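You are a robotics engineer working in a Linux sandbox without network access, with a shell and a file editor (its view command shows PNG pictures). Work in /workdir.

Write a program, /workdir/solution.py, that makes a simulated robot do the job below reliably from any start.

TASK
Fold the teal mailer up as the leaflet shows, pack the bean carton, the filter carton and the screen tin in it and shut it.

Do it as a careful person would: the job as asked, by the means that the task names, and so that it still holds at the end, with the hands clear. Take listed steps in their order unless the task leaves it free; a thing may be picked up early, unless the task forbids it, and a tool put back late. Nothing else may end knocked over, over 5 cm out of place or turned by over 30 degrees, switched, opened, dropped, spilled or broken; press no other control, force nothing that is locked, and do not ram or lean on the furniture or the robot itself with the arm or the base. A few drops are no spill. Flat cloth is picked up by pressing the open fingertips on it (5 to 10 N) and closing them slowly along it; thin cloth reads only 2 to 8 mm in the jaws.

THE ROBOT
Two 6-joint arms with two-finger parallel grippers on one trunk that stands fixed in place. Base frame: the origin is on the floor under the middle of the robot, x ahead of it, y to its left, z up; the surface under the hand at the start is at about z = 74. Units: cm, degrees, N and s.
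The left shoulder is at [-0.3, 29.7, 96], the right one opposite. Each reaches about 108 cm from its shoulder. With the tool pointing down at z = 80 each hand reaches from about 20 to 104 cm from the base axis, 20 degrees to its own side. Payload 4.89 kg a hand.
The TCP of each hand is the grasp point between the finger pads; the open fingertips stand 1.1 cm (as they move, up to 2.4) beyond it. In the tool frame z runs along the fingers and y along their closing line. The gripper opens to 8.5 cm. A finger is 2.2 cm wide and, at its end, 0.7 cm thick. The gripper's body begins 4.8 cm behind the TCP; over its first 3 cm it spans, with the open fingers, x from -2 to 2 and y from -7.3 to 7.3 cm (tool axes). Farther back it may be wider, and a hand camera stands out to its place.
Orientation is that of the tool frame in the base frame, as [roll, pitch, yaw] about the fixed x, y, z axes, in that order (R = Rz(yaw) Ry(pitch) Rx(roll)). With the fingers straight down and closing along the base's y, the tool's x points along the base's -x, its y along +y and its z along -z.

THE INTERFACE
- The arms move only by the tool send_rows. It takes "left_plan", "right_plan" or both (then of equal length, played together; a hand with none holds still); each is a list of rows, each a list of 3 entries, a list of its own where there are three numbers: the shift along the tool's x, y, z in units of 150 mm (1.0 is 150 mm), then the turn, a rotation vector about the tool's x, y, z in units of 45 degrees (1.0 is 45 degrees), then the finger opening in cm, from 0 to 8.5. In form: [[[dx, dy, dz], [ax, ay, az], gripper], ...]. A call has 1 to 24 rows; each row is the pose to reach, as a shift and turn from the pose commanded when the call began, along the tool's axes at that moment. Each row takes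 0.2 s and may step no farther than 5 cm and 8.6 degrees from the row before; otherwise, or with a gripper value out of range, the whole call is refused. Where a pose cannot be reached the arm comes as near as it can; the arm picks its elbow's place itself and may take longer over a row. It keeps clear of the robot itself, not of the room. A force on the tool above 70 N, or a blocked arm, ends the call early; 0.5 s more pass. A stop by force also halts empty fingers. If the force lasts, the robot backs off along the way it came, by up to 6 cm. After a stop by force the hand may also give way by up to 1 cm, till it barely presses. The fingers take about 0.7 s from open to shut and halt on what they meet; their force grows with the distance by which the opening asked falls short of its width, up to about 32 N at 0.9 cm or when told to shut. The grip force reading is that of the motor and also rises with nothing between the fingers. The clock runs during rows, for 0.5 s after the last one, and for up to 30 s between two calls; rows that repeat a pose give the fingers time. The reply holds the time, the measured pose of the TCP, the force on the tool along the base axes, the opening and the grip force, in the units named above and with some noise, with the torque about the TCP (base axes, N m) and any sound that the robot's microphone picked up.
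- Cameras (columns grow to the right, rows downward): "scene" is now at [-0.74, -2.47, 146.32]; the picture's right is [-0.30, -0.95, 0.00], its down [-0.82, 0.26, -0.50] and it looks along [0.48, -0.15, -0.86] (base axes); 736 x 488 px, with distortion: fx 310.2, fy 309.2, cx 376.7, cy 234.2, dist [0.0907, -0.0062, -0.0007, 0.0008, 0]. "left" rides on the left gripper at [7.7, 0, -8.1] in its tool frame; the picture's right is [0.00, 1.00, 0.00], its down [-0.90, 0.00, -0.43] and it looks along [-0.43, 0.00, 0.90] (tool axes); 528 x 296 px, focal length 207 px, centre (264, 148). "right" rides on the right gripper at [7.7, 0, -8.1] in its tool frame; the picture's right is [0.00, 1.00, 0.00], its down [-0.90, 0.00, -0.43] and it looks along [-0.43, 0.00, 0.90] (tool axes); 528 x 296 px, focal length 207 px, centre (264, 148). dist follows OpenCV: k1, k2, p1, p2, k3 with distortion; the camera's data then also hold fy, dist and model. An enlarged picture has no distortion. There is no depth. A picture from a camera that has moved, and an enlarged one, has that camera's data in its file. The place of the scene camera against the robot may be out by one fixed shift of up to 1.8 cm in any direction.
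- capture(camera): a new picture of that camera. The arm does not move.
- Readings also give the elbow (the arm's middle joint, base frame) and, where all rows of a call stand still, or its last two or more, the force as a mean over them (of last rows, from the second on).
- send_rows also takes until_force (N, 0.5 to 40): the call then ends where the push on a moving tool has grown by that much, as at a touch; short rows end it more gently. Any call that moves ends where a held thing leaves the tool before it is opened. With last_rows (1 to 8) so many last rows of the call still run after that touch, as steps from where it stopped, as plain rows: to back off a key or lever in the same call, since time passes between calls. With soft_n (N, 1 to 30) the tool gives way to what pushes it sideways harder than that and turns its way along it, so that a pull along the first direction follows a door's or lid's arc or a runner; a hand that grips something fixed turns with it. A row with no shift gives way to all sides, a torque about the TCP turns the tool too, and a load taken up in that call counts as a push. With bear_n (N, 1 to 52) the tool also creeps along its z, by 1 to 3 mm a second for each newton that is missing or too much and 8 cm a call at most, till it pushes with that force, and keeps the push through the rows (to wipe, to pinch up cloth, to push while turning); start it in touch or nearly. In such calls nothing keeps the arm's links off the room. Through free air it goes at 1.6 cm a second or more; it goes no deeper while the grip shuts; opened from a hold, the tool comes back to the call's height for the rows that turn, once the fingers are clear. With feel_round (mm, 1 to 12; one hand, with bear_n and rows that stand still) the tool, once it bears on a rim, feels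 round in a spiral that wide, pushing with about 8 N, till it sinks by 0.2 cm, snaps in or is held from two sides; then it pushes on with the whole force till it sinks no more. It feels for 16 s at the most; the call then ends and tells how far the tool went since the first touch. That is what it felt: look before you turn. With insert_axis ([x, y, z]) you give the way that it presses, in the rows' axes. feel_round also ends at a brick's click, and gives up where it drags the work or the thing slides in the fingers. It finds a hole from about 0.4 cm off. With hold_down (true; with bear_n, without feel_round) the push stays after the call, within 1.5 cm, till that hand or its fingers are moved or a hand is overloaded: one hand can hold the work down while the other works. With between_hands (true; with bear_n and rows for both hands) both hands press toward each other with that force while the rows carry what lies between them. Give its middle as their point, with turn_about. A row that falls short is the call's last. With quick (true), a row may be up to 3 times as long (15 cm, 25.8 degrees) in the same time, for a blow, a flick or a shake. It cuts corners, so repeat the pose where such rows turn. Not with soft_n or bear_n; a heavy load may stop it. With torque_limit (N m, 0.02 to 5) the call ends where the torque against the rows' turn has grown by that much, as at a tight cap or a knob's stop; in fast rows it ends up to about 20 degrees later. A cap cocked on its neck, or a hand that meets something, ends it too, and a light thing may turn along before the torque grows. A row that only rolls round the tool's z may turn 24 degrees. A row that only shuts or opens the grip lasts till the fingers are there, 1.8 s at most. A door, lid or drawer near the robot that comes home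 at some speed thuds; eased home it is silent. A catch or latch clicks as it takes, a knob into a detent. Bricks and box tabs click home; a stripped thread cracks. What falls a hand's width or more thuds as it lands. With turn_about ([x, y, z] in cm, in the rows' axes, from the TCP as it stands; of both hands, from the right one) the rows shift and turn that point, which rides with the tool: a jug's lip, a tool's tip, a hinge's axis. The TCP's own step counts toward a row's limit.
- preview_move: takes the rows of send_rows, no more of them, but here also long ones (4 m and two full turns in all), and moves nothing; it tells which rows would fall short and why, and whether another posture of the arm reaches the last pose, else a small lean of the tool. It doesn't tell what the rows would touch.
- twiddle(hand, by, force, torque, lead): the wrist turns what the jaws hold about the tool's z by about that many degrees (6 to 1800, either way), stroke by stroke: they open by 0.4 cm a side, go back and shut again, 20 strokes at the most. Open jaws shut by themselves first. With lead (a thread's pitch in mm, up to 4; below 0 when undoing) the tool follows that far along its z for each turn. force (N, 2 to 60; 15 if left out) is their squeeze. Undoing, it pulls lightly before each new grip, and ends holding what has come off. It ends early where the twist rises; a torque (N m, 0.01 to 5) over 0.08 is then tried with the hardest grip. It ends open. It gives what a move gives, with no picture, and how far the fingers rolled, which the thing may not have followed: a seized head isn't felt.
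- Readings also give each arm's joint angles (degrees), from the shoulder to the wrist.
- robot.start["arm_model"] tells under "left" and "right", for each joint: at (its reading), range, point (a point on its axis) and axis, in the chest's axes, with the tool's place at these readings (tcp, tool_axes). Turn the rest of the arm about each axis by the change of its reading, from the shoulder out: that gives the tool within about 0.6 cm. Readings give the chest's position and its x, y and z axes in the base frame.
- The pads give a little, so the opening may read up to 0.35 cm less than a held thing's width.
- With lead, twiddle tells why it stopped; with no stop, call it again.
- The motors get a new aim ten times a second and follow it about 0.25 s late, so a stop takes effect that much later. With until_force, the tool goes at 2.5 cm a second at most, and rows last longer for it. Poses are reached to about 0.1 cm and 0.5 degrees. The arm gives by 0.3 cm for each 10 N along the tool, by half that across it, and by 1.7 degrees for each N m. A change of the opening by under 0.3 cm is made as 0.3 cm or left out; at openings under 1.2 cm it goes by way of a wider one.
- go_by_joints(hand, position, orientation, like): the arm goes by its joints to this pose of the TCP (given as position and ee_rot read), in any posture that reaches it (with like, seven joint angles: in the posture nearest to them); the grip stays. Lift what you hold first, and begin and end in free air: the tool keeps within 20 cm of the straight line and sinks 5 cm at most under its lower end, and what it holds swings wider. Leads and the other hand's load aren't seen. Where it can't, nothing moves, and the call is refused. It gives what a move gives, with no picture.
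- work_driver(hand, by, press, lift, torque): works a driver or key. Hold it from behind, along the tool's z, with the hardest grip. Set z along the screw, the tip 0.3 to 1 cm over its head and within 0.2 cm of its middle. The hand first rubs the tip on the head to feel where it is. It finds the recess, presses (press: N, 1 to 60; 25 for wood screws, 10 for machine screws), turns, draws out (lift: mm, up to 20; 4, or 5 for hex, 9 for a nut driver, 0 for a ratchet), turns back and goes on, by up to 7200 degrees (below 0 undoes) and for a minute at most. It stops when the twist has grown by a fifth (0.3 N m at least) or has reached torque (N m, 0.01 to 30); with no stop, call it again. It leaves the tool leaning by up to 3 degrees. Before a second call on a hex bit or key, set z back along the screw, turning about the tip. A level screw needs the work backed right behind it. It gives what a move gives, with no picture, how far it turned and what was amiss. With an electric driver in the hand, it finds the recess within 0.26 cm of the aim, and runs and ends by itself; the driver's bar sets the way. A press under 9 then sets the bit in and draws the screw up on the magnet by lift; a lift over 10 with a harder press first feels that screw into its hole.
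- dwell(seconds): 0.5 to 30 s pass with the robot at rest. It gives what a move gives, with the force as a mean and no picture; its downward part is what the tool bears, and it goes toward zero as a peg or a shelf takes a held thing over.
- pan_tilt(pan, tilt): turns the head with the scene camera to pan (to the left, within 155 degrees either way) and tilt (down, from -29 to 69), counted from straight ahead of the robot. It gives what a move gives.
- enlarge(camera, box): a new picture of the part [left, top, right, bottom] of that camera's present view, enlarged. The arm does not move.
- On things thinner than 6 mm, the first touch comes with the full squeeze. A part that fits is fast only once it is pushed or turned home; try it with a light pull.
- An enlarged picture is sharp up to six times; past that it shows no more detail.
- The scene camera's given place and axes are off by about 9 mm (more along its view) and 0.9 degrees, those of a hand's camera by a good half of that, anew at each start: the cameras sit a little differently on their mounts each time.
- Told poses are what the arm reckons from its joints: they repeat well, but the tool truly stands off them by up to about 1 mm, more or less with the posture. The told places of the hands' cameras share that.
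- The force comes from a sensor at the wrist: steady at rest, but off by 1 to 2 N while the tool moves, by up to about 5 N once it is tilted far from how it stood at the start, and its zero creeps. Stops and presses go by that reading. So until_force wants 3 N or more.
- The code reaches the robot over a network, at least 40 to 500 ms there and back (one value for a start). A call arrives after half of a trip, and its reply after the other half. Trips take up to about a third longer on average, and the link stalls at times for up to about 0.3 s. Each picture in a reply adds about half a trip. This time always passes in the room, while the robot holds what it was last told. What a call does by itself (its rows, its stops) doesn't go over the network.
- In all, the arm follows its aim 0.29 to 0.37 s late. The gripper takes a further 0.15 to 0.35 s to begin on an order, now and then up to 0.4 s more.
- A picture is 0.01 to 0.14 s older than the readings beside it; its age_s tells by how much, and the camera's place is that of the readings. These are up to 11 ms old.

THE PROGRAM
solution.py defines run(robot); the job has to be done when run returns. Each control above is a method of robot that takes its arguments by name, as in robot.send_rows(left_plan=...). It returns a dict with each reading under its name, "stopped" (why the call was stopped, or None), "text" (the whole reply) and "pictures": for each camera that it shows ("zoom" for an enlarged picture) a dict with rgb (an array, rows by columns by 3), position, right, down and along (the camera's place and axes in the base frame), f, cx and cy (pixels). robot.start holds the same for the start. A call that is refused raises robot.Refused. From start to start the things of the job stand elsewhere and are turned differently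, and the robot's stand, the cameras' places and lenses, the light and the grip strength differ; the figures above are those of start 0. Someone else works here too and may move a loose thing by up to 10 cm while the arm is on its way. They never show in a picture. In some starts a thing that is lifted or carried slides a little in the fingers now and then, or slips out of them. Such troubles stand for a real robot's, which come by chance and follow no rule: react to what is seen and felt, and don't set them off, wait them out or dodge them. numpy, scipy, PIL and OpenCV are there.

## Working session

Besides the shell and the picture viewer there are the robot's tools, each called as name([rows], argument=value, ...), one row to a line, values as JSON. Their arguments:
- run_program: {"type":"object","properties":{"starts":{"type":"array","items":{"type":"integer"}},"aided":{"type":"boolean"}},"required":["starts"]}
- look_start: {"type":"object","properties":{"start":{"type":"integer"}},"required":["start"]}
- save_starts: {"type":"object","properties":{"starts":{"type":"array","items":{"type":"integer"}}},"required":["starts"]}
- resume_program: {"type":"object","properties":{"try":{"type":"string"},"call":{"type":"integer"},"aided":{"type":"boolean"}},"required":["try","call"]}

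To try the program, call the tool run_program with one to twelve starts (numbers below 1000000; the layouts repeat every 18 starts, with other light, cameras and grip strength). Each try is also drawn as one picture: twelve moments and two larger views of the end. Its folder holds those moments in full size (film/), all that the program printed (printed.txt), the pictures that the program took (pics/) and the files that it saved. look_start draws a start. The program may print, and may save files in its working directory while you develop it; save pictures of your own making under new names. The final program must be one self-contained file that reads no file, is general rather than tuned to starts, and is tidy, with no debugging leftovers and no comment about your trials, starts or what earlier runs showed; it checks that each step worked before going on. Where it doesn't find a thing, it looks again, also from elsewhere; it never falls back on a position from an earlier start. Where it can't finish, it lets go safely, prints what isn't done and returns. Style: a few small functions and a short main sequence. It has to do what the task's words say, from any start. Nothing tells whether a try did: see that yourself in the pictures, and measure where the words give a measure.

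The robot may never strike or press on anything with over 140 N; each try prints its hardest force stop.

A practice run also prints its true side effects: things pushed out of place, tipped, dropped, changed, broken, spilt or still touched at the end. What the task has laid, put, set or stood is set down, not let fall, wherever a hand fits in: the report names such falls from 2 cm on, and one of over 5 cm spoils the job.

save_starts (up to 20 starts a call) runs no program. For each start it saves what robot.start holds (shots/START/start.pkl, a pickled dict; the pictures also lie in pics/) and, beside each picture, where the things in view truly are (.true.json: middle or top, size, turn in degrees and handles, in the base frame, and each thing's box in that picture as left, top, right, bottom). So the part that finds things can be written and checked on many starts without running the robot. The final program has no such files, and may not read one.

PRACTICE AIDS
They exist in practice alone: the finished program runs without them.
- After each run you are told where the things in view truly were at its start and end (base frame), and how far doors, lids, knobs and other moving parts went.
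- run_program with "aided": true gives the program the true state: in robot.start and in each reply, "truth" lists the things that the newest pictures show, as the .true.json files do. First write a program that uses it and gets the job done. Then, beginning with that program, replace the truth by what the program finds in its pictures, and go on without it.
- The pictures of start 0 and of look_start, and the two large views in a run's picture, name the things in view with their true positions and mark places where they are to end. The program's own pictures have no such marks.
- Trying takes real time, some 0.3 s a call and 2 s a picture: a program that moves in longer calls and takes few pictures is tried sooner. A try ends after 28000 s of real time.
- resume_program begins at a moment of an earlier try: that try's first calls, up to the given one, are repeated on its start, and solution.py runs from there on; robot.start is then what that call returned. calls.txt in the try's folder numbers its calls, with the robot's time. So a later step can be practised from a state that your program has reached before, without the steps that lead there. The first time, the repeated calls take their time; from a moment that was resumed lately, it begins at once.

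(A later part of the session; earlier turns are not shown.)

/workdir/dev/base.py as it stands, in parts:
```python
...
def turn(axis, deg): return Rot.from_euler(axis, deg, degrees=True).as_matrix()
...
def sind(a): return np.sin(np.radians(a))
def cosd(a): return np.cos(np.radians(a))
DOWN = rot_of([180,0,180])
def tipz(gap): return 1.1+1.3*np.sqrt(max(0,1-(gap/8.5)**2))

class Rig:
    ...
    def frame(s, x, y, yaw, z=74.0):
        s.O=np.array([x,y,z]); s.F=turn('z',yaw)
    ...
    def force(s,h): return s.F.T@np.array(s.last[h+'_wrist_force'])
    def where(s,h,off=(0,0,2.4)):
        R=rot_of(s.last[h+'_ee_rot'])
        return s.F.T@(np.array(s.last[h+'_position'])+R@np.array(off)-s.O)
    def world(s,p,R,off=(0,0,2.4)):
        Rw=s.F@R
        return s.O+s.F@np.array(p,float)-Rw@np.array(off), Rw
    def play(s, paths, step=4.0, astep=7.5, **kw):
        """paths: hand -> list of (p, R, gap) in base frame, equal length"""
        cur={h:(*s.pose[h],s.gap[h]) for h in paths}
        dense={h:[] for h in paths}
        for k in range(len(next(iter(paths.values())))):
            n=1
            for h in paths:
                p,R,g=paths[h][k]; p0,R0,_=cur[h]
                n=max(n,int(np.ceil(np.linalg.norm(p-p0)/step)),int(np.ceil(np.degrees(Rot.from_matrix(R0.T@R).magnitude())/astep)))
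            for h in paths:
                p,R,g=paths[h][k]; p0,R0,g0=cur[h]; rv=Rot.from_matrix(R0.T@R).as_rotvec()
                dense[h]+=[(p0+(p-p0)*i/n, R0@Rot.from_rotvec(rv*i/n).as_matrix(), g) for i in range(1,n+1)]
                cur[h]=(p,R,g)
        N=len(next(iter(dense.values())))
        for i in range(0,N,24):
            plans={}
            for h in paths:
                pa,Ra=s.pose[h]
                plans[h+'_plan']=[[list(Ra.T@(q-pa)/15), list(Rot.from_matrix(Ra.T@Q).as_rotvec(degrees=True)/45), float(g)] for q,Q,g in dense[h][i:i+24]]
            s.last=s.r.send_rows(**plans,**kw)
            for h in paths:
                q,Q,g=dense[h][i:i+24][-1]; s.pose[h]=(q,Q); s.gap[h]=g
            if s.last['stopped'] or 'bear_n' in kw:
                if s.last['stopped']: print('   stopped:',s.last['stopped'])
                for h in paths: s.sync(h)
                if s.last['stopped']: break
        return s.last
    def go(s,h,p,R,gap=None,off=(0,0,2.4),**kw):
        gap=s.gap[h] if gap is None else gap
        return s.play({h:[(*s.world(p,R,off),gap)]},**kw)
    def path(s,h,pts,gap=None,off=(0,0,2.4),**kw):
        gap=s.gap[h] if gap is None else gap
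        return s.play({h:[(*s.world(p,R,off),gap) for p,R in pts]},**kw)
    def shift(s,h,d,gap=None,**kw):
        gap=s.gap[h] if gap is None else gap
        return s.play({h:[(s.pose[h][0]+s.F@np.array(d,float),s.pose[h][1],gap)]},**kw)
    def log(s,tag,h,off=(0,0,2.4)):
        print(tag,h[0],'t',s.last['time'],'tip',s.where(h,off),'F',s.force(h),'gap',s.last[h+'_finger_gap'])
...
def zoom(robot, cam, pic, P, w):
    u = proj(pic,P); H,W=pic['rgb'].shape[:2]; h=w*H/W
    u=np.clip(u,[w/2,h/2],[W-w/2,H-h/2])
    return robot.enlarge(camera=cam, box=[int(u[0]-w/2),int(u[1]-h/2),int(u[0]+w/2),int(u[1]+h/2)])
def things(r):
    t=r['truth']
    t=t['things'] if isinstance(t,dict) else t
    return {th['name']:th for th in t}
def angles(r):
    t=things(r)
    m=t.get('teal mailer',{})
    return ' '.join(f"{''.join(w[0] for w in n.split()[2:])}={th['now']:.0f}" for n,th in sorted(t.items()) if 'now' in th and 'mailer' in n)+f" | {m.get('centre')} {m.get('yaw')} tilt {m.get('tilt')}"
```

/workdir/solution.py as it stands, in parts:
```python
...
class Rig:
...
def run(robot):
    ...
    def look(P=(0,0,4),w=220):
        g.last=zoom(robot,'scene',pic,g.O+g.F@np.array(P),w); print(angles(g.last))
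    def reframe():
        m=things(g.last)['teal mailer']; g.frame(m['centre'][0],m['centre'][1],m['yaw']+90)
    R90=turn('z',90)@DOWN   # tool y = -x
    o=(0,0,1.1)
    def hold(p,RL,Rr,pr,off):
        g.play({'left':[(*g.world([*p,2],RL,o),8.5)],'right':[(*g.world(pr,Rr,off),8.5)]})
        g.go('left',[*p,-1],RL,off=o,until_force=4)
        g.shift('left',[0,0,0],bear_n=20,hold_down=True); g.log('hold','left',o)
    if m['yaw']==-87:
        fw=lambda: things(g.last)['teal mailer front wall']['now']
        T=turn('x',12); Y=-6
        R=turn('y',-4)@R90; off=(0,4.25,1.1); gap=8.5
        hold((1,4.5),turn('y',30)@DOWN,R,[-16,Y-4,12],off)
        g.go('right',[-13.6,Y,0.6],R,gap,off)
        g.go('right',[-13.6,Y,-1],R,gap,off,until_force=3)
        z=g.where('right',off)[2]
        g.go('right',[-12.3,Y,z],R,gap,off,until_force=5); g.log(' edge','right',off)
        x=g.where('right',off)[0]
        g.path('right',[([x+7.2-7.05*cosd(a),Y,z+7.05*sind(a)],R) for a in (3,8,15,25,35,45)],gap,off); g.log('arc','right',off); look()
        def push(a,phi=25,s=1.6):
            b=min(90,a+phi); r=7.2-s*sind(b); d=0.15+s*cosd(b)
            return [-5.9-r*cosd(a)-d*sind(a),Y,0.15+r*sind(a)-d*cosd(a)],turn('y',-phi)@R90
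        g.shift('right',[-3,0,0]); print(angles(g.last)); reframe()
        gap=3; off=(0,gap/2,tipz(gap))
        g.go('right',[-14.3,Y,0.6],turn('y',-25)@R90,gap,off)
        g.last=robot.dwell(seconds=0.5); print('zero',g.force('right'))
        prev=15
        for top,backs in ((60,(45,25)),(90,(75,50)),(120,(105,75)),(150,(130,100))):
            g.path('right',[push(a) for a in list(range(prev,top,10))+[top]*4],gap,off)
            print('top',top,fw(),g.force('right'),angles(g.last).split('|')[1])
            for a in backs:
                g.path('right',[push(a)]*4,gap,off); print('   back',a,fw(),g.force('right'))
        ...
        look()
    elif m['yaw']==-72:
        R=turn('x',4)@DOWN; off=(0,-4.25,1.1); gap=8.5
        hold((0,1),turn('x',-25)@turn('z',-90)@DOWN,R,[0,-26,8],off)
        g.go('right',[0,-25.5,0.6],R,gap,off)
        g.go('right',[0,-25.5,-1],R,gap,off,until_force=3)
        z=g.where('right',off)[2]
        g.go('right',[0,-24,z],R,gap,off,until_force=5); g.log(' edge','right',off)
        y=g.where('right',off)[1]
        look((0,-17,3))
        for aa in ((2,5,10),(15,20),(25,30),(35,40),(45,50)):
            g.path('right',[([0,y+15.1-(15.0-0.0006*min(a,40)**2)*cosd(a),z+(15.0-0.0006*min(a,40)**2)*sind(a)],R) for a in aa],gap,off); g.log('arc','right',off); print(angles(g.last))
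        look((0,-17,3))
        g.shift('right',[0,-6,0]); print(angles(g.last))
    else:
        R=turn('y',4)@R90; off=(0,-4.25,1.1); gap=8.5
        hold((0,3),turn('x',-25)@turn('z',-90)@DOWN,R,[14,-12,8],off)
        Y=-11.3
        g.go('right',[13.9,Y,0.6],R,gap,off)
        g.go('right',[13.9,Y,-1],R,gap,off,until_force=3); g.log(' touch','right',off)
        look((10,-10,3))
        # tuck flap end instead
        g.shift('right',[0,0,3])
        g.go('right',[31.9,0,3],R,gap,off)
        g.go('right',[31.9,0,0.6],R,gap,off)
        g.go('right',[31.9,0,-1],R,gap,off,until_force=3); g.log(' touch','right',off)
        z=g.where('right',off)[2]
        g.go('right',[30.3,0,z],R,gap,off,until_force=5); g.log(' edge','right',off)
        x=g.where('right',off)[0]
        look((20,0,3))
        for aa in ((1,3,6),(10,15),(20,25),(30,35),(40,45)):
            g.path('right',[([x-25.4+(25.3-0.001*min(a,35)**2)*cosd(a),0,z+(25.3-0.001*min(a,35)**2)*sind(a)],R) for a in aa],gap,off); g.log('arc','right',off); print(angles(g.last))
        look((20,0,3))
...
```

run_program(starts=[12,10,14], aided=true)

```text
start 12: the program ran to its end; ended at 51 s after 25 calls; force stops 0; side effects: gift box is still touched; picture: runs/010_start12/film.png
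truly, at the start (base frame, cm): teal mailer middle [52.1, 4.2, 74.1], turned -87.0 degrees; bean carton middle [39.0, -19.2, 74.9], turned -98.0 degrees; teal mailer inside top [52.5, 4.2, 74.3], turned -87.0 degrees; filter carton middle [69.1, -28.7, 74.8], turned -165.0 degrees; screen tin middle [54.0, -29.8, 74.8], turned -68.0 degrees; brew glass middle [65.1, -38.5, 79.0], turned -90.0 degrees; teal mailer back wall middle [61.6, 4.7, 74.1], turned to -0.0 degrees (shut 90.0, open 0.0); coffee flask middle [55.1, -38.6, 77.9], turned -90.0 degrees; water tank middle [65.1, -47.7, 79.6], turned -90.0 degrees; teal mailer left back ear middle [60.8, 16.8, 74.1], turned to 0.0 degrees (shut 90.0, open 0.0); teal mailer lid middle [71.0, 5.3, 74.1], turned to -0.0 degrees (shut 90.0, open 0.0); teal mailer left lid wing middle [70.3, 16.7, 74.1], turned to 0.0 degrees (shut 90.0, open 0.0); glass rack middle [65.1, -43.1, 75.7], turned -90.0 degrees; teal mailer left outer wall middle [51.3, 17.6, 74.1], turned to -0.0 degrees (shut 90.0, open 0.0); teal mailer right back ear middle [62.2, -7.4, 74.1], turned to 0.0 degrees (shut 90.0, open 0.0); teal mailer right lid wing middle [71.7, -6.1, 74.1], turned to 0.0 degrees (shut 90.0, open 0.0)
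truly, at the end (base frame, cm): teal mailer middle [52.1, 4.1, 74.1], turned -86.0 degrees; bean carton middle [39.0, -19.2, 74.9], turned -98.0 degrees; teal mailer inside top [52.5, 4.1, 74.3], turned -86.0 degrees; filter carton middle [69.1, -28.7, 74.8], turned -165.0 degrees; screen tin middle [54.0, -29.8, 74.8], turned -68.0 degrees; teal mailer left outer wall middle [51.2, 17.5, 74.1], turned to 0.0 degrees (shut 90.0, open 0.0); teal mailer back wall middle [61.6, 4.7, 74.1], turned to 0.0 degrees (shut 90.0, open 0.0); teal mailer front wall middle [42.6, 3.5, 74.1], turned to 0.0 degrees (shut 90.0, open 0.0); teal mailer right front ear middle [43.5, -8.7, 74.2], turned to 0.0 degrees (shut 90.0, open 0.0); teal mailer left back ear middle [60.7, 16.8, 74.2], turned to 0.0 degrees (shut 90.0, open 0.0); teal mailer right outer wall middle [52.9, -9.4, 74.1], turned to 0.0 degrees (shut 90.0, open 0.0); teal mailer left wall top middle [51.0, 21.5, 74.2], turned to -0.0 degrees (shut 90.0, open 0.0); teal mailer left front ear middle [41.9, 15.6, 74.2], turned to 0.0 degrees (shut 90.0, open 0.0); teal mailer right wall top middle [53.2, -13.4, 74.2], turned to -0.0 degrees (shut 90.0, open 0.0); teal mailer left inner wall middle [50.7, 25.4, 74.2], turned to -0.0 degrees (shut 90.0, open 0.0); teal mailer right back ear middle [62.2, -7.5, 74.2], turned to 0.0 degrees (shut 90.0, open 0.0)
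truly, parts that move: teal mailer back wall turns from 90 (shut) to 0 (open) degrees: -0 at the start, -0 to -0 on the way, 0 at the end; teal mailer left back ear turns from 90 (shut) to 0 (open) degrees: 0 at the start, 0 to 0 on the way, 0 at the end; teal mailer lid turns from 90 (shut) to 0 (open) degrees: -0 at the start, -0 to -0 on the way, -0 at the end; teal mailer left lid wing turns from 90 (shut) to 0 (open) degrees: 0 at the start, 0 to 0 on the way, 0 at the end; teal mailer left outer wall turns from 90 (shut) to 0 (open) degrees: -0 at the start, -0 to -0 on the way, 0 at the end; teal mailer right back ear turns from 90 (shut) to 0 (open) degrees: 0 at the start, 0 to 0 on the way, 0 at the end; teal mailer right lid wing turns from 90 (shut) to 0 (open) degrees: 0 at the start, 0 to 0 on the way, 0 at the end; teal mailer front wall turns from 90 (shut) to 0 (open) degrees: -0 at the start, -0 to 0.1 on the way, 0 at the end
   stopped: stopped in row 1 (left hand): the force on the tool changed by as much as was asked; the commanded pose now lies on the row's line, as far along as the tool got
hold l t 6.5 tip [0.96 4.49 0.72] F [ 4.43  0.47 12.3 ] gap 8.56
   stopped: stopped in row 1 (right hand): the force on the tool changed by as much as was asked; the commanded pose now lies on the row's line, as far along as the tool got
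   stopped: stopped in row 1 (right hand): the force on the tool changed by as much as was asked; the commanded pose now lies on the row's line, as far along as the tool got
 edge r t 11.4 tip [-13.06  -6.05  -0.01] F [-0.49  0.23  0.5 ] gap 8.52
arc r t 13.6 tip [-10.96  -6.02   4.99] F [-0.21 -0.19  0.2 ] gap 8.52
bw=0 fw=0 lbe=0 lfe=0 liw=-0 low=0 lwt=-0 l=0 rfe=0 row=0 rwt=-0 | [52.1, 4.1, 74.1] -86.0 tilt 0
bw=0 fw=0 lbe=0 lfe=0 liw=-0 low=0 lwt=-0 l=-0 rfe=0 row=0 rwt=-0 | [52.1, 4.1, 74.1] -86.0 tilt 0
zero [0.55 0.76 1.5 ]
top 60 0.0 [-0.04  0.9   1.1 ]  [52.1, 4.1, 74.1] -86.0 tilt 0
   back 45 0.0 [1.04 0.53 1.1 ]
   back 25 0.0 [0.47 0.97 1.  ]
top 90 0.0 [-0.14  0.81  0.8 ]  [52.1, 4.1, 74.1] -86.0 tilt 0
   back 75 0.0 [0.36 0.78 1.6 ]
   back 50 0.0 [0.33 0.48 0.9 ]
top 120 0.0 [-0.16  0.61  0.8 ]  [52.1, 4.1, 74.1] -86.0 tilt 0
   back 105 0.0 [0.36 0.78 1.5 ]
   back 75 0.0 [0.53 0.46 0.7 ]
top 150 0.0 [0.08 1.1  1.  ]  [52.1, 4.1, 74.1] -86.0 tilt 0
   back 130 0.0 [0.47 0.97 0.8 ]
   back 100 0.0 [0.23 0.48 0.8 ]
0.0
bw=0 fw=0 lbe=0 lfe=0 liw=-0 low=0 lwt=-0 rbe=0 rfe=0 row=0 rwt=-0 | [52.1, 4.1, 74.1] -86.0 tilt 0

start 10: the program ran to its end; ended at 20 s after 14 calls; force stops 0; side effects: gift box is still touched; picture: runs/010_start10/film.png
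truly, at the start (base frame, cm): teal mailer middle [45.3, 8.1, 74.1], turned -72.0 degrees; bean carton middle [39.1, -22.9, 74.9], turned -86.0 degrees; teal mailer inside top [45.7, 8.2, 74.3], turned -72.0 degrees; filter carton middle [71.4, -19.1, 74.8], turned -48.0 degrees; screen tin middle [49.2, -32.4, 74.8], turned -113.0 degrees; teal mailer back wall middle [54.4, 11.1, 74.1], turned to -0.0 degrees (shut 90.0, open 0.0); teal mailer lid middle [63.3, 14.0, 74.1], turned to -0.0 degrees (shut 90.0, open 0.0); teal mailer right back ear middle [58.0, -0.5, 74.1], turned to 0.0 degrees (shut 90.0, open 0.0); teal mailer right lid wing middle [66.9, 3.1, 74.1], turned to 0.0 degrees (shut 90.0, open 0.0); brew glass middle [65.1, -43.5, 79.0], turned -90.0 degrees; coffee flask middle [55.1, -43.6, 77.9], turned -90.0 degrees; teal mailer tuck flap middle [71.9, 16.8, 74.1], turned to -0.0 degrees (shut 90.0, open 0.0); teal mailer left lid wing middle [59.8, 24.8, 74.1], turned to 0.0 degrees (shut 90.0, open 0.0); teal mailer left back ear middle [50.5, 22.6, 74.1], turned to 0.0 degrees (shut 90.0, open 0.0); teal mailer right outer wall middle [49.5, -4.7, 74.1], turned to -0.0 degrees (shut 90.0, open 0.0); water tank middle [65.1, -52.7, 79.6], turned -90.0 degrees
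truly, at the end (base frame, cm): teal mailer middle [45.3, 8.3, 74.1], turned -72.0 degrees; bean carton middle [39.1, -22.9, 74.9], turned -86.0 degrees; teal mailer inside top [45.7, 8.4, 74.3], turned -72.0 degrees; filter carton middle [71.4, -19.1, 74.8], turned -48.0 degrees; screen tin middle [49.2, -32.4, 74.8], turned -113.0 degrees; teal mailer front wall middle [36.3, 5.3, 74.2], turned to 0.2 degrees (shut 90.0, open 0.0); teal mailer back wall middle [54.4, 11.2, 74.1], turned to 0.0 degrees (shut 90.0, open 0.0); teal mailer right inner wall middle [51.9, -12.1, 74.2], turned to 0.1 degrees (shut 90.0, open 0.0); teal mailer right wall top middle [50.7, -8.4, 74.2], turned to 0.1 degrees (shut 90.0, open 0.0); teal mailer left outer wall middle [41.2, 21.1, 74.2], turned to 0.1 degrees (shut 90.0, open 0.0); teal mailer right outer wall middle [49.5, -4.6, 74.2], turned to 0.0 degrees (shut 90.0, open 0.0); teal mailer left front ear middle [32.6, 16.9, 74.2], turned to 0.0 degrees (shut 90.0, open 0.0); teal mailer left back ear middle [50.5, 22.7, 74.2], turned to 0.0 degrees (shut 90.0, open 0.0); teal mailer right front ear middle [40.1, -6.2, 74.2], turned to 0.0 degrees (shut 90.0, open 0.0); teal mailer right back ear middle [58.0, -0.4, 74.2], turned to 0.1 degrees (shut 90.0, open 0.0); teal mailer left wall top middle [39.9, 24.9, 74.2], turned to -0.0 degrees (shut 90.0, open 0.0)
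truly, parts that move: teal mailer back wall turns from 90 (shut) to 0 (open) degrees: -0 at the start, -0 to -0 on the way, 0 at the end; teal mailer lid turns from 90 (shut) to 0 (open) degrees: -0 at the start, -0 to -0 on the way, -0 at the end; teal mailer right back ear turns from 90 (shut) to 0 (open) degrees: 0 at the start, 0 to 0.1 on the way, 0.1 at the end; teal mailer right lid wing turns from 90 (shut) to 0 (open) degrees: 0 at the start, 0 to 0 on the way, 0 at the end; teal mailer tuck flap turns from 90 (shut) to 0 (open) degrees: -0 at the start, -0 to -0 on the way, -0 at the end; teal mailer left lid wing turns from 90 (shut) to 0 (open) degrees: 0 at the start, 0 to 0 on the way, 0 at the end; teal mailer left back ear turns from 90 (shut) to 0 (open) degrees: 0 at the start, 0 to 0 on the way, 0 at the end; teal mailer right outer wall turns from 90 (shut) to 0 (open) degrees: -0 at the start, -0 to -0 on the way, 0 at the end
   stopped: stopped in row 1 (left hand): the force on the tool changed by as much as was asked; the commanded pose now lies on the row's line, as far along as the tool got
hold l t 6.0 tip [0.01 0.92 0.72] F [-3.25  3.58 11.8 ] gap 8.57
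   stopped: stopped in row 1 (right hand): the force on the tool changed by as much as was asked; the commanded pose now lies on the row's line, as far along as the tool got
   stopped: stopped in row 1 (right hand): the force on the tool changed by as much as was asked; the commanded pose now lies on the row's line, as far along as the tool got
 edge r t 10.4 tip [  0.01 -24.83   0.02] F [-0.31 -0.32  0.1 ] gap 8.52
bw=0 fw=0 lbe=0 lfe=0 low=0 lwt=-0 rbe=0 rfe=0 riw=0 row=0 rwt=0 | [45.3, 8.3, 74.1] -72.0 tilt 0
arc r t 12.5 tip [  0.01 -24.49   2.56] F [ 0.42 -0.66 -0.6 ] gap 8.52
bw=0 fw=0 lbe=0 lfe=0 low=0 lwt=-0 rbe=0 rfe=0 riw=0 row=0 rwt=0 | [45.3, 8.3, 74.1] -72.0 tilt 0
arc r t 13.9 tip [  0.03 -23.67   4.98] F [ 0.7  -0.44 -0.8 ] gap 8.52
bw=0 fw=0 lbe=0 lfe=0 low=0 lwt=-0 rbe=0 rfe=0 riw=0 row=0 rwt=0 | [45.3, 8.3, 74.1] -72.0 tilt 0
arc r t 15.2 tip [  0.01 -22.35   7.16] F [ 0.95  0.01 -1.  ] gap 8.52
bw=0 fw=0 lbe=0 lfe=0 low=0 lwt=-0 rbe=0 rfe=0 riw=0 row=0 rwt=0 | [45.3, 8.3, 74.1] -72.0 tilt 0
arc r t 16.6 tip [  0.06 -20.58   8.94] F [ 0.6  -0.41 -0.8 ] gap 8.52
bw=0 fw=0 lbe=0 lfe=0 low=0 lwt=-0 rbe=0 rfe=0 riw=0 row=0 rwt=0 | [45.3, 8.3, 74.1] -72.0 tilt 0
arc r t 17.9 tip [  0.04 -18.86  10.75] F [ 0.04 -0.54 -0.2 ] gap 8.52
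bw=0 fw=0 lbe=0 lfe=0 low=0 lwt=-0 rbe=0 rfe=0 riw=0 row=0 rwt=0 | [45.3, 8.3, 74.1] -72.0 tilt 0
bw=0 fw=0 lbe=0 lfe=0 low=0 lwt=-0 rbe=0 rfe=0 riw=0 row=0 rwt=0 | [45.3, 8.3, 74.1] -72.0 tilt 0
bw=0 fw=0 lbe=0 lfe=0 low=0 lwt=-0 rbe=0 rfe=0 riw=0 row=0 rwt=0 | [45.3, 8.3, 74.1] -72.0 tilt 0

start 14: the program ran to its end; ended at 23 s after 19 calls; force stops 0; side effects: gift box is still touched; picture: runs/010_start14/film.png
truly, at the start (base frame, cm): teal mailer middle [45.3, 11.8, 74.1], turned -85.0 degrees; bean carton middle [70.0, -27.3, 74.9], turned 141.0 degrees; teal mailer inside top [45.7, 11.9, 74.3], turned -85.0 degrees; filter carton middle [58.4, -16.4, 74.8], turned 18.0 degrees; screen tin middle [48.2, -20.7, 74.8], turned 115.0 degrees; brew glass middle [65.1, -38.5, 79.0], turned -90.0 degrees; teal mailer left lid wing middle [63.1, 24.9, 74.1], turned to 0.0 degrees (shut 90.0, open 0.0); coffee flask middle [55.1, -38.6, 77.9], turned -90.0 degrees; water tank middle [65.1, -47.7, 79.6], turned -90.0 degrees; teal mailer left back ear middle [53.5, 24.8, 74.1], turned to 0.0 degrees (shut 90.0, open 0.0); teal mailer lid middle [64.1, 13.6, 74.1], turned to -0.0 degrees (shut 90.0, open 0.0); glass rack middle [65.1, -43.1, 75.7], turned -90.0 degrees; teal mailer tuck flap middle [73.1, 14.4, 74.1], turned to -0.0 degrees (shut 90.0, open 0.0); teal mailer back wall middle [54.8, 12.7, 74.1], turned to -0.0 degrees (shut 90.0, open 0.0); drip sieve middle [55.1, -48.1, 74.7], turned -90.0 degrees; flask funnel middle [45.1, -38.6, 74.8], turned -90.0 degrees
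truly, at the end (base frame, cm): teal mailer middle [45.2, 11.7, 74.1], turned -85.0 degrees; teal mailer inside top [45.6, 11.8, 74.3], turned -85.0 degrees; filter carton middle [58.4, -16.4, 74.8], turned 18.0 degrees; screen tin middle [48.2, -20.7, 74.8], turned 115.0 degrees; teal mailer back wall middle [54.7, 12.6, 74.1], turned to 0.0 degrees (shut 90.0, open 0.0); teal mailer left outer wall middle [44.0, 25.2, 74.1], turned to 0.0 degrees (shut 90.0, open 0.0); teal mailer front wall middle [35.7, 10.9, 74.2], turned to 0.1 degrees (shut 90.0, open 0.0); teal mailer left back ear middle [53.5, 24.7, 74.2], turned to 0.0 degrees (shut 90.0, open 0.0); teal mailer left front ear middle [34.8, 23.0, 74.2], turned to 0.0 degrees (shut 90.0, open 0.0); teal mailer left wall top middle [43.7, 29.1, 74.2], turned to -0.0 degrees (shut 90.0, open 0.0); teal mailer right outer wall middle [46.4, -1.7, 74.2], turned to 0.1 degrees (shut 90.0, open 0.0); teal mailer right back ear middle [55.7, 0.5, 74.2], turned to 0.0 degrees (shut 90.0, open 0.0); teal mailer left inner wall middle [43.3, 33.1, 74.2], turned to -0.0 degrees (shut 90.0, open 0.0); teal mailer right front ear middle [36.9, -1.2, 74.2], turned to 0.0 degrees (shut 90.0, open 0.0); teal mailer lid middle [64.1, 13.4, 74.2], turned to 0.2 degrees (shut 90.0, open 0.0); teal mailer left lid wing middle [63.1, 24.8, 74.2], turned to 0.0 degrees (shut 90.0, open 0.0)
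truly, parts that move: teal mailer left lid wing turns from 90 (shut) to 0 (open) degrees: 0 at the start, 0 to 0 on the way, 0 at the end; teal mailer left back ear turns from 90 (shut) to 0 (open) degrees: 0 at the start, 0 to 0 on the way, 0 at the end; teal mailer lid turns from 90 (shut) to 0 (open) degrees: -0 at the start, -0 to 0.2 on the way, 0.2 at the end; teal mailer tuck flap turns from 90 (shut) to 0 (open) degrees: -0 at the start, -0 to -0 on the way, 0 at the end; teal mailer back wall turns from 90 (shut) to 0 (open) degrees: -0 at the start, -0 to -0 on the way, 0 at the end; teal mailer right back ear turns from 90 (shut) to 0 (open) degrees: 0 at the start, 0 to 0 on the way, 0 at the end; teal mailer left outer wall turns from 90 (shut) to 0 (open) degrees: -0 at the start, -0 to -0 on the way, 0 at the end; teal mailer front wall turns from 90 (shut) to 0 (open) degrees: -0 at the start, -0 to 0.1 on the way, 0.1 at the end
   stopped: stopped in row 1 (left hand): the force on the tool changed by as much as was asked; the commanded pose now lies on the row's line, as far along as the tool got
hold l t 6.0 tip [0.08 2.96 0.7 ] F [-1.44  5.35 13.7 ] gap 8.56
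   stopped: stopped in row 1 (right hand): the force on the tool changed by as much as was asked; the commanded pose now lies on the row's line, as far along as the tool got
 touch r t 8.3 tip [ 13.84 -11.24   0.35] F [-0.35 -0.57  1.2 ] gap 8.51
bw=0 fw=0 lbe=0 lfe=0 low=0 lwt=-0 rbe=0 riw=-0 rlw=-0 row=0 rwt=-0 | [45.3, 11.8, 74.1] -85.0 tilt 0
   stopped: stopped in row 1 (right hand): the force on the tool changed by as much as was asked; the commanded pose now lies on the row's line, as far along as the tool got
 touch r t 13.5 tip [31.92  0.02  0.09] F [ 0.06 -0.51  0.6 ] gap 8.51
   stopped: stopped in row 1 (right hand): the force on the tool changed by as much as was asked; the commanded pose now lies on the row's line, as far along as the tool got
 edge r t 14.9 tip [31.28 -0.06  0.09] F [ 0.65  0.55 -0.2 ] gap 8.51
bw=0 fw=0 lbe=0 lfe=0 llw=0 low=0 lwt=-0 l=0 rlw=-0 row=0 tf=0 | [45.2, 11.7, 74.1] -85.0 tilt 0
arc r t 16.4 tip [31.    0.03  2.7 ] F [ 0.1  -0.01 -0.7 ] gap 8.51
bw=0 fw=0 lbe=0 lfe=0 llw=0 low=0 lwt=-0 l=0 rlw=-0 row=0 tf=0 | [45.2, 11.7, 74.1] -85.0 tilt 0
arc r t 17.5 tip [30.12  0.02  6.54] F [ 0.8  -0.07 -0.3 ] gap 8.51
bw=0 fw=0 lbe=0 lfe=0 llw=0 low=0 lwt=-0 l=0 rlw=-0 row=0 tf=0 | [45.2, 11.7, 74.1] -85.0 tilt 0
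arc r t 18.6 tip [28.28  0.04 10.49] F [ 0.61  0.05 -0.9 ] gap 8.51
bw=0 fw=0 lbe=0 lfe=0 llw=0 low=0 lwt=-0 l=0 rlw=-0 row=0 tf=0 | [45.2, 11.7, 74.1] -85.0 tilt 0
arc r t 19.8 tip [25.59  0.07 13.9 ] F [ 0.5  -0.04 -0.5 ] gap 8.51
bw=0 fw=0 lbe=0 lfe=0 liw=-0 low=0 lwt=-0 l=0 rbe=0 row=0 tf=0 | [45.2, 11.7, 74.1] -85.0 tilt 0
arc r t 20.9 tip [22.93  0.06 17.03] F [ 0.71  0.14 -0.2 ] gap 8.51
bw=0 fw=0 lbe=0 lfe=0 liw=-0 low=0 lwt=-0 l=0 rbe=0 rfe=0 row=0 | [45.2, 11.7, 74.1] -85.0 tilt 0
bw=0 fw=0 lbe=0 lfe=0 liw=-0 low=0 lwt=-0 l=0 rbe=0 rfe=0 row=0 | [45.2, 11.7, 74.1] -85.0 tilt 0
bw=0 fw=0 lbe=0 lfe=0 liw=-0 low=0 lwt=-0 l=0 rbe=0 rfe=0 row=0 | [45.2, 11.7, 74.1] -85.0 tilt 0
```

```bash
cd /workdir/runs; for d in 01[0-2]*; do echo $d; stat -c %y $d/solution.py $d/printed.txt $d/film.png; done
```

```text
010_start10
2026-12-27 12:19:33.402923963 +0000
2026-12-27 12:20:19.289035490 +0000
1970-01-01 00:00:00.000000000 +0000
010_start12
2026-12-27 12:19:35.513723454 +0000
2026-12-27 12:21:46.444146892 +0000
1970-01-01 00:00:00.000000000 +0000
010_start14
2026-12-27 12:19:35.913102050 +0000
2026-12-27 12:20:29.949862488 +0000
1970-01-01 00:00:00.000000000 +0000
```

```bash
cd /workdir; python3 - <<'EOF'
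s=open('solution.py').read()
s=s.replace("""    if m['yaw']==-87:""","""    def preload(d,off):
        g.last=robot.dwell(seconds=0.5); f0=g.force('right')
        for k in range(5):
            g.shift('right',np.array(d)*0.12); f=-(g.force('right')-f0)@np.array(d); print('pre',k,round(f,1),g.where('right',off))
            if f>4.5: break
    if m['yaw']==-87:""")
s=s.replace("        x=g.where('right',off)[0]\n        g.path","        preload([1,0,0],off); x=g.where('right',off)[0]+0.1\n        g.path").replace("x+7.2-7.05*cosd(a),Y,z+7.05*sind(a)","x+7.2-7.2*cosd(a),Y,z+7.2*sind(a)")
s=s.replace("        y=g.where('right',off)[1]","        preload([0,1,0],off); y=g.where('right',off)[1]+0.1").replace("y+15.1-(15.0","y+15.0-(15.0")
s=s.replace("        x=g.where('right',off)[0]\n        look","        preload([-1,0,0],off); x=g.where('right',off)[0]-0.1\n        look").replace("x-25.4+","x-25.3+")
s=s.replace("""        Y=-11.3
        g.go('right',[13.9,Y,0.6],R,gap,off)
        g.go('right',[13.9,Y,-1],R,gap,off,until_force=3); g.log(' touch','right',off)
        look((10,-10,3))
        # tuck flap end instead
        g.shift('right',[0,0,3])
""","")
s=s.replace("if s.last['stopped']: print('   stopped:',s.last['stopped'])","if s.last['stopped'] and 'as much as was asked' not in s.last['stopped']: print('   stopped:',s.last['stopped'])")
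s=s.replace("        g.shift('right',[-3,0,0]); print(angles(g.last)); reframe()","        g.shift('right',[-3,0,0]); print(angles(g.last)); reframe()\n        if fw()<8: return")
open('solution.py','w').write(s)
b=open('dev/base.py').read()
b=b.replace("if s.last['stopped']: print('   stopped:',s.last['stopped'])","if s.last['stopped'] and 'as much as was asked' not in s.last['stopped']: print('   stopped:',s.last['stopped'])")
b=b.replace("if 'now' in th and 'mailer' in n)","if 'now' in th and 'mailer' in n and abs(th['now'])>0.5)")
open('dev/base.py','w').write(b)
s=open('solution.py').read().replace("if 'now' in th and 'mailer' in n)","if 'now' in th and 'mailer' in n and abs(th['now'])>0.5)")
open('solution.py','w').write(s)
EOF
```

```text
(no output)
```

run_program(starts=[12,10,14], aided=true)

```text
start 12: the program ran to its end; ended at 19 s after 12 calls; force stops 0; side effects: gift box is still touched; picture: runs/011_start12/film.png
truly, at the start (base frame, cm): teal mailer middle [52.1, 4.2, 74.1], turned -87.0 degrees; bean carton middle [39.0, -19.2, 74.9], turned -98.0 degrees; teal mailer inside top [52.5, 4.2, 74.3], turned -87.0 degrees; filter carton middle [69.1, -28.7, 74.8], turned -165.0 degrees; screen tin middle [54.0, -29.8, 74.8], turned -68.0 degrees; brew glass middle [65.1, -38.5, 79.0], turned -90.0 degrees; teal mailer back wall middle [61.6, 4.7, 74.1], turned to -0.0 degrees (shut 90.0, open 0.0); coffee flask middle [55.1, -38.6, 77.9], turned -90.0 degrees; water tank middle [65.1, -47.7, 79.6], turned -90.0 degrees; teal mailer left back ear middle [60.8, 16.8, 74.1], turned to 0.0 degrees (shut 90.0, open 0.0); teal mailer lid middle [71.0, 5.3, 74.1], turned to -0.0 degrees (shut 90.0, open 0.0); teal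 mailer left lid wing middle [70.3, 16.7, 74.1], turned to 0.0 degrees (shut 90.0, open 0.0); glass rack middle [65.1, -43.1, 75.7], turned -90.0 degrees; teal mailer left outer wall middle [51.3, 17.6, 74.1], turned to -0.0 degrees (shut 90.0, open 0.0); teal mailer right back ear middle [62.2, -7.4, 74.1], turned to 0.0 degrees (shut 90.0, open 0.0); teal mailer right lid wing middle [71.7, -6.1, 74.1], turned to 0.0 degrees (shut 90.0, open 0.0)
truly, at the end (base frame, cm): teal mailer middle [52.1, 4.1, 74.1], turned -86.0 degrees; bean carton middle [39.0, -19.2, 74.9], turned -98.0 degrees; teal mailer inside top [52.5, 4.1, 74.3], turned -86.0 degrees; filter carton middle [69.1, -28.7, 74.8], turned -165.0 degrees; screen tin middle [54.0, -29.8, 74.8], turned -68.0 degrees; teal mailer front wall middle [42.6, 3.4, 74.2], turned to 0.0 degrees (shut 90.0, open 0.0); teal mailer right front ear middle [43.5, -8.7, 74.2], turned to 0.0 degrees (shut 90.0, open 0.0); teal mailer left outer wall middle [51.2, 17.5, 74.1], turned to 0.0 degrees (shut 90.0, open 0.0); teal mailer back wall middle [61.7, 4.7, 74.1], turned to 0.0 degrees (shut 90.0, open 0.0); teal mailer left back ear middle [60.7, 16.8, 74.2], turned to 0.0 degrees (shut 90.0, open 0.0); teal mailer left wall top middle [51.0, 21.5, 74.2], turned to -0.0 degrees (shut 90.0, open 0.0); teal mailer left front ear middle [41.9, 15.6, 74.2], turned to 0.0 degrees (shut 90.0, open 0.0); teal mailer right outer wall middle [53.0, -9.4, 74.2], turned to 0.0 degrees (shut 90.0, open 0.0); teal mailer right wall top middle [53.3, -13.4, 74.2], turned to -0.0 degrees (shut 90.0, open 0.0); teal mailer left inner wall middle [50.7, 25.4, 74.2], turned to -0.0 degrees (shut 90.0, open 0.0); teal mailer lid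 middle [71.0, 5.3, 74.2], turned to -0.0 degrees (shut 90.0, open 0.0)
truly, parts that move: teal mailer back wall turns from 90 (shut) to 0 (open) degrees: -0 at the start, -0 to -0 on the way, 0 at the end; teal mailer left back ear turns from 90 (shut) to 0 (open) degrees: 0 at the start, 0 to 0 on the way, 0 at the end; teal mailer lid turns from 90 (shut) to 0 (open) degrees: -0 at the start, -0 to -0 on the way, -0 at the end; teal mailer left lid wing turns from 90 (shut) to 0 (open) degrees: 0 at the start, 0 to 0 on the way, 0 at the end; teal mailer left outer wall turns from 90 (shut) to 0 (open) degrees: -0 at the start, -0 to -0 on the way, 0 at the end; teal mailer right back ear turns from 90 (shut) to 0 (open) degrees: 0 at the start, 0 to 0 on the way, 0 at the end; teal mailer right lid wing turns from 90 (shut) to 0 (open) degrees: 0 at the start, 0 to 0 on the way, 0 at the end; teal mailer front wall turns from 90 (shut) to 0 (open) degrees: -0 at the start, -0 to -0 on the way, 0 at the end
hold l t 6.5 tip [0.96 4.49 0.72] F [ 4.65  0.86 11.7 ] gap 8.56
 edge r t 11.4 tip [-13.05  -6.04  -0.  ] F [-0.1   0.01  0.7 ] gap 8.52
pre 0 2.3 [-12.99  -6.06  -0.01]
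pre 1 6.2 [-13.    -6.05  -0.02]
arc r t 17.2 tip [-10.81  -6.03   5.12] F [-0.48  0.33  0.2 ] gap 8.52
 | [52.1, 4.1, 74.1] -86.0 tilt 0
 | [52.1, 4.1, 74.1] -86.0 tilt 0

start 10: the program ran to its end; ended at 23 s after 17 calls; force stops 0; side effects: gift box is still touched; picture: runs/011_start10/film.png
truly, at the start (base frame, cm): teal mailer middle [45.3, 8.1, 74.1], turned -72.0 degrees; bean carton middle [39.1, -22.9, 74.9], turned -86.0 degrees; teal mailer inside top [45.7, 8.2, 74.3], turned -72.0 degrees; filter carton middle [71.4, -19.1, 74.8], turned -48.0 degrees; screen tin middle [49.2, -32.4, 74.8], turned -113.0 degrees; teal mailer back wall middle [54.4, 11.1, 74.1], turned to -0.0 degrees (shut 90.0, open 0.0); teal mailer lid middle [63.3, 14.0, 74.1], turned to -0.0 degrees (shut 90.0, open 0.0); teal mailer right back ear middle [58.0, -0.5, 74.1], turned to 0.0 degrees (shut 90.0, open 0.0); teal mailer right lid wing middle [66.9, 3.1, 74.1], turned to 0.0 degrees (shut 90.0, open 0.0); brew glass middle [65.1, -43.5, 79.0], turned -90.0 degrees; coffee flask middle [55.1, -43.6, 77.9], turned -90.0 degrees; teal mailer tuck flap middle [71.9, 16.8, 74.1], turned to -0.0 degrees (shut 90.0, open 0.0); teal mailer left lid wing middle [59.8, 24.8, 74.1], turned to 0.0 degrees (shut 90.0, open 0.0); teal mailer left back ear middle [50.5, 22.6, 74.1], turned to 0.0 degrees (shut 90.0, open 0.0); teal mailer right outer wall middle [49.5, -4.7, 74.1], turned to -0.0 degrees (shut 90.0, open 0.0); water tank middle [65.1, -52.7, 79.6], turned -90.0 degrees
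truly, at the end (base frame, cm): teal mailer middle [45.4, 8.0, 74.1], turned -72.0 degrees; bean carton middle [39.1, -22.9, 74.9], turned -86.0 degrees; teal mailer inside top [45.8, 8.1, 74.3], turned -72.0 degrees; filter carton middle [71.4, -19.1, 74.8], turned -48.0 degrees; screen tin middle [49.2, -32.4, 74.8], turned -113.0 degrees; teal mailer front wall middle [36.4, 5.0, 74.2], turned to 0.1 degrees (shut 90.0, open 0.0); teal mailer back wall middle [54.5, 11.0, 74.1], turned to 0.0 degrees (shut 90.0, open 0.0); teal mailer right inner wall middle [52.1, -12.4, 74.2], turned to -1.5 degrees (shut 90.0, open 0.0); teal mailer left outer wall middle [41.2, 20.8, 74.1], turned to 0.0 degrees (shut 90.0, open 0.0); teal mailer right wall top middle [50.9, -8.6, 74.2], turned to 1.6 degrees (shut 90.0, open 0.0); teal mailer right outer wall middle [49.6, -4.8, 74.1], turned to 0.0 degrees (shut 90.0, open 0.0); teal mailer left front ear middle [32.7, 16.6, 74.2], turned to 0.0 degrees (shut 90.0, open 0.0); teal mailer left back ear middle [50.6, 22.5, 74.1], turned to 0.0 degrees (shut 90.0, open 0.0); teal mailer left wall top middle [40.0, 24.6, 74.2], turned to -0.0 degrees (shut 90.0, open 0.0); teal mailer right front ear middle [40.3, -6.5, 74.2], turned to 0.0 degrees (shut 90.0, open 0.0); teal mailer right back ear middle [58.1, -0.6, 74.2], turned to 0.0 degrees (shut 90.0, open 0.0)
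truly, parts that move: teal mailer back wall turns from 90 (shut) to 0 (open) degrees: -0 at the start, -0 to -0 on the way, 0 at the end; teal mailer lid turns from 90 (shut) to 0 (open) degrees: -0 at the start, -0 to -0 on the way, -0 at the end; teal mailer right back ear turns from 90 (shut) to 0 (open) degrees: 0 at the start, 0 to 0 on the way, 0 at the end; teal mailer right lid wing turns from 90 (shut) to 0 (open) degrees: 0 at the start, 0 to 0 on the way, 0 at the end; teal mailer tuck flap turns from 90 (shut) to 0 (open) degrees: -0 at the start, -0 to -0 on the way, -0 at the end; teal mailer left lid wing turns from 90 (shut) to 0 (open) degrees: 0 at the start, 0 to 0 on the way, 0 at the end; teal mailer left back ear turns from 90 (shut) to 0 (open) degrees: 0 at the start, 0 to 0 on the way, 0 at the end; teal mailer right outer wall turns from 90 (shut) to 0 (open) degrees: -0 at the start, -0 to 14.4 on the way, 0 at the end
hold l t 6.0 tip [-0.04  0.86  0.7 ] F [-2.08  3.62 11.6 ] gap 8.57
 edge r t 10.3 tip [ -0.05 -24.99   0.03] F [ 0.71 -1.39 -0.4 ] gap 8.52
pre 0 2.8 [ -0.06 -24.98   0.01]
pre 1 5.1 [ -0.06 -24.97   0.  ]
 | [45.4, 8.0, 74.1] -72.0 tilt 0
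arc r t 15.8 tip [ -0.04 -24.68   2.54] F [-0.22 -3.92 -0.3 ] gap 8.52
riw=6 row=4 rwt=6 | [45.4, 8.0, 74.1] -72.0 tilt 0
arc r t 17.2 tip [  0.01 -23.82   5.  ] F [-0.95 -3.9   0.4 ] gap 8.52
riw=11 row=9 rwt=11 | [45.4, 8.0, 74.1] -72.0 tilt 0
arc r t 18.6 tip [  0.   -22.49   7.25] F [ 0.59 -3.35  0.1 ] gap 8.52
riw=15 row=14 rwt=17 | [45.4, 8.0, 74.1] -72.0 tilt 0
arc r t 19.9 tip [  0.02 -20.64   9.02] F [ 0.23 -0.6  -0.6 ] gap 8.52
riw=-2 rwt=2 | [45.4, 8.0, 74.1] -72.0 tilt 0
arc r t 21.3 tip [  0.04 -18.92  10.72] F [ 0.23 -0.6  -0.5 ] gap 8.52
riw=-2 rwt=2 | [45.4, 8.0, 74.1] -72.0 tilt 0
riw=-2 rwt=2 | [45.4, 8.0, 74.1] -72.0 tilt 0
riw=-2 rwt=2 | [45.4, 8.0, 74.1] -72.0 tilt 0

start 14: the program ran to its end; ended at 23 s after 19 calls; force stops 0; side effects: gift box is still touched; picture: runs/011_start14/film.png
truly, at the start (base frame, cm): teal mailer middle [45.3, 11.8, 74.1], turned -85.0 degrees; bean carton middle [70.0, -27.3, 74.9], turned 141.0 degrees; teal mailer inside top [45.7, 11.9, 74.3], turned -85.0 degrees; filter carton middle [58.4, -16.4, 74.8], turned 18.0 degrees; screen tin middle [48.2, -20.7, 74.8], turned 115.0 degrees; brew glass middle [65.1, -38.5, 79.0], turned -90.0 degrees; teal mailer left lid wing middle [63.1, 24.9, 74.1], turned to 0.0 degrees (shut 90.0, open 0.0); coffee flask middle [55.1, -38.6, 77.9], turned -90.0 degrees; water tank middle [65.1, -47.7, 79.6], turned -90.0 degrees; teal mailer left back ear middle [53.5, 24.8, 74.1], turned to 0.0 degrees (shut 90.0, open 0.0); teal mailer lid middle [64.1, 13.6, 74.1], turned to -0.0 degrees (shut 90.0, open 0.0); glass rack middle [65.1, -43.1, 75.7], turned -90.0 degrees; teal mailer tuck flap middle [73.1, 14.4, 74.1], turned to -0.0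 degrees (shut 90.0, open 0.0); teal mailer back wall middle [54.8, 12.7, 74.1], turned to -0.0 degrees (shut 90.0, open 0.0); drip sieve middle [55.1, -48.1, 74.7], turned -90.0 degrees; flask funnel middle [45.1, -38.6, 74.8], turned -90.0 degrees
truly, at the end (base frame, cm): teal mailer middle [45.1, 11.7, 74.1], turned -85.0 degrees; teal mailer inside top [45.5, 11.7, 74.3], turned -85.0 degrees; filter carton middle [58.4, -16.4, 74.8], turned 18.0 degrees; screen tin middle [48.2, -20.7, 74.8], turned 115.0 degrees; teal mailer back wall middle [54.7, 12.5, 74.1], turned to -0.0 degrees (shut 90.0, open 0.0); teal mailer left outer wall middle [43.9, 25.2, 74.2], turned to 0.0 degrees (shut 90.0, open 0.0); teal mailer front wall middle [35.6, 10.9, 74.2], turned to 0.1 degrees (shut 90.0, open 0.0); teal mailer left back ear middle [53.4, 24.6, 74.2], turned to 0.0 degrees (shut 90.0, open 0.0); teal mailer left front ear middle [34.7, 23.0, 74.2], turned to 0.0 degrees (shut 90.0, open 0.0); teal mailer left wall top middle [43.6, 29.1, 74.2], turned to -0.0 degrees (shut 90.0, open 0.0); teal mailer right outer wall middle [46.3, -1.7, 74.2], turned to 0.2 degrees (shut 90.0, open 0.0); teal mailer right back ear middle [55.6, 0.4, 74.2], turned to 0.2 degrees (shut 90.0, open 0.0); teal mailer left inner wall middle [43.3, 33.0, 74.2], turned to -0.0 degrees (shut 90.0, open 0.0); teal mailer right front ear middle [36.8, -1.2, 74.2], turned to 0.0 degrees (shut 90.0, open 0.0); teal mailer lid middle [64.0, 13.4, 74.9], turned to 7.3 degrees (shut 90.0, open 0.0); teal mailer left lid wing middle [62.9, 24.7, 74.9], turned to -0.0 degrees (shut 90.0, open 0.0)
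truly, parts that move: teal mailer left lid wing turns from 90 (shut) to 0 (open) degrees: 0 at the start, 0 to 0 on the way, -0 at the end; teal mailer left back ear turns from 90 (shut) to 0 (open) degrees: 0 at the start, 0 to 0 on the way, 0 at the end; teal mailer lid turns from 90 (shut) to 0 (open) degrees: -0 at the start, -0 to 31.5 on the way, 7.3 at the end; teal mailer tuck flap turns from 90 (shut) to 0 (open) degrees: -0 at the start, -0.1 to 8.1 on the way, 8.1 at the end; teal mailer back wall turns from 90 (shut) to 0 (open) degrees: -0 at the start, -0 to 11.5 on the way, -0 at the end; teal mailer right back ear turns from 90 (shut) to 0 (open) degrees: 0 at the start, 0 to 0.2 on the way, 0.2 at the end; teal mailer left outer wall turns from 90 (shut) to 0 (open) degrees: -0 at the start, -0 to -0 on the way, 0 at the end; teal mailer front wall turns from 90 (shut) to 0 (open) degrees: -0 at the start, -0 to 0.1 on the way, 0.1 at the end
hold l t 6.0 tip [0.05 2.97 0.7 ] F [-0.85  6.4  14.1 ] gap 8.56
 touch r t 10.2 tip [31.85  0.    0.09] F [-0.13 -0.39  0.4 ] gap 8.51
 edge r t 11.5 tip [31.23 -0.04  0.09] F [ 0.18 -0.22  0.  ] gap 8.51
pre 0 0.3 [31.23 -0.06  0.06]
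pre 1 2.0 [31.15 -0.04  0.09]
pre 2 7.3 [31.13 -0.04  0.15]
 | [45.1, 11.7, 74.1] -85.0 tilt 0
arc r t 17.0 tip [30.97 -0.04  2.72] F [ 2.68 -0.33 -1.  ] gap 8.51
bw=3 l=3 tf=1 | [45.1, 11.7, 74.1] -85.0 tilt 0
arc r t 18.1 tip [30.18 -0.03  6.62] F [5.22 0.04 0.  ] gap 8.51
bw=8 l=8 tf=4 | [45.1, 11.7, 74.1] -85.0 tilt 0
arc r t 19.2 tip [28.43 -0.05 10.69] F [6.07 0.57 0.9 ] gap 8.51
bw=12 l=16 tf=8 | [45.1, 11.7, 74.1] -85.0 tilt 0
arc r t 20.4 tip [25.68 -0.01 14.09] F [ 4.47 -0.59  1.4 ] gap 8.51
bw=10 l=32 tf=8 | [45.1, 11.7, 74.1] -85.0 tilt 0
arc r t 21.5 tip [22.87 -0.05 17.18] F [ 0.52  0.16 -1.1 ] gap 8.51
l=7 | [45.1, 11.7, 74.1] -85.0 tilt 0
l=7 | [45.1, 11.7, 74.1] -85.0 tilt 0
l=7 | [45.1, 11.7, 74.1] -85.0 tilt 0
```

```bash
cd /workdir; cat dev/base.py > solution.py; cat >> solution.py <<'EOF'

def run(robot):
    g = Rig(robot)
    m=things(robot.start)['teal mailer']
    g.frame(m['centre'][0],m['centre'][1],m['yaw']+90)
    pic=robot.start['pictures']['scene']
    def look(P=(0,0,4),w=220):
        g.last=zoom(robot,'scene',pic,g.O+g.F@np.array(P),w); print(angles(g.last))
    def reframe():
        m=things(g.last)['teal mailer']; g.frame(m['centre'][0],m['centre'][1],m['yaw']+90)
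    R90=turn('z',90)@DOWN   # tool y = -x
    o=(0,0,1.1)
    def hold(p,RL,Rr,pr,off):
        g.play({'left':[(*g.world([*p,1.5],RL,o),8.5)],'right':[(*g.world(pr,Rr,off),8.5)]})
        g.shift('left',[0,0,0],bear_n=22,hold_down=True); g.log('hold','left',o)
    fw=lambda: things(g.last)['teal mailer front wall']['now']
    Y=-5.5
    R=turn('y',-5)@R90; off=(0,4.25,1.1); gap=8.5
    hold((1,4.5),turn('y',30)@DOWN,R,[-16,Y-4,12],off)
    g.go('right',[-13.6,Y,0.6],R,gap,off)
    g.go('right',[-13.6,Y,-1],R,gap,off,until_force=3)
    z=g.where('right',off)[2]
    g.go('right',[-12.3,Y,z],R,gap,off,until_force=5); g.log(' edge','right',off)
    x=g.where('right',off)[0]
    look((-9,0,2))
    if m['yaw']==-87:
        g.path('right',[([x+7.2+0.3-7.2*cosd(a),Y,z+7.2*sind(a)],R) for a in (0,0,3,8,15,25,35,45)],gap,off); g.log('arc','right',off)
    else:
        g.path('right',[([x+7.2-7.2*cosd(a),Y,z+7.2*sind(a)],R) for a in (0,0,0,0,3,8,15,25,35,45)],gap,off,bear_n=7,insert_axis=[0,-1,0]); g.log('arc','right',off); print(g.last['text'][-400:])
    print(angles(g.last))
    def push(a,phi=25,s=1.6):
        b=min(90,a+phi); r=7.2-s*sind(b); d=0.15+s*cosd(b)
        return [-5.9-r*cosd(a)-d*sind(a),Y,0.15+r*sind(a)-d*cosd(a)],turn('y',-phi)@R90
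    g.shift('right',[-3,0,0]); print(angles(g.last)); reframe()
    if fw()<8: return
    gap=3; off=(0,gap/2,tipz(gap))
    g.path('right',[([-14.3,Y,0.6],turn('y',-25)@R90)]*4,gap,off)
    print('zero',g.force('right'))
    prev=15
    for top,backs in ((60,(45,25)),(90,(75,50)),(120,(105,70)),(150,(130,90))):
        g.path('right',[push(a) for a in list(range(prev,top,10))+[top]*4],gap,off)
        print('top',top,fw(),g.force('right'),angles(g.last).split('|')[1])
        for a in backs:
            g.path('right',[push(a)]*3,gap,off); print('   back',a,fw(),g.force('right'))
        prev=a
        if top==90: gap=1.3; off=(0,gap/2,tipz(gap))
    g.last=robot.dwell(seconds=4); print(fw())
    look()
EOF
```

```text
(no output)
```

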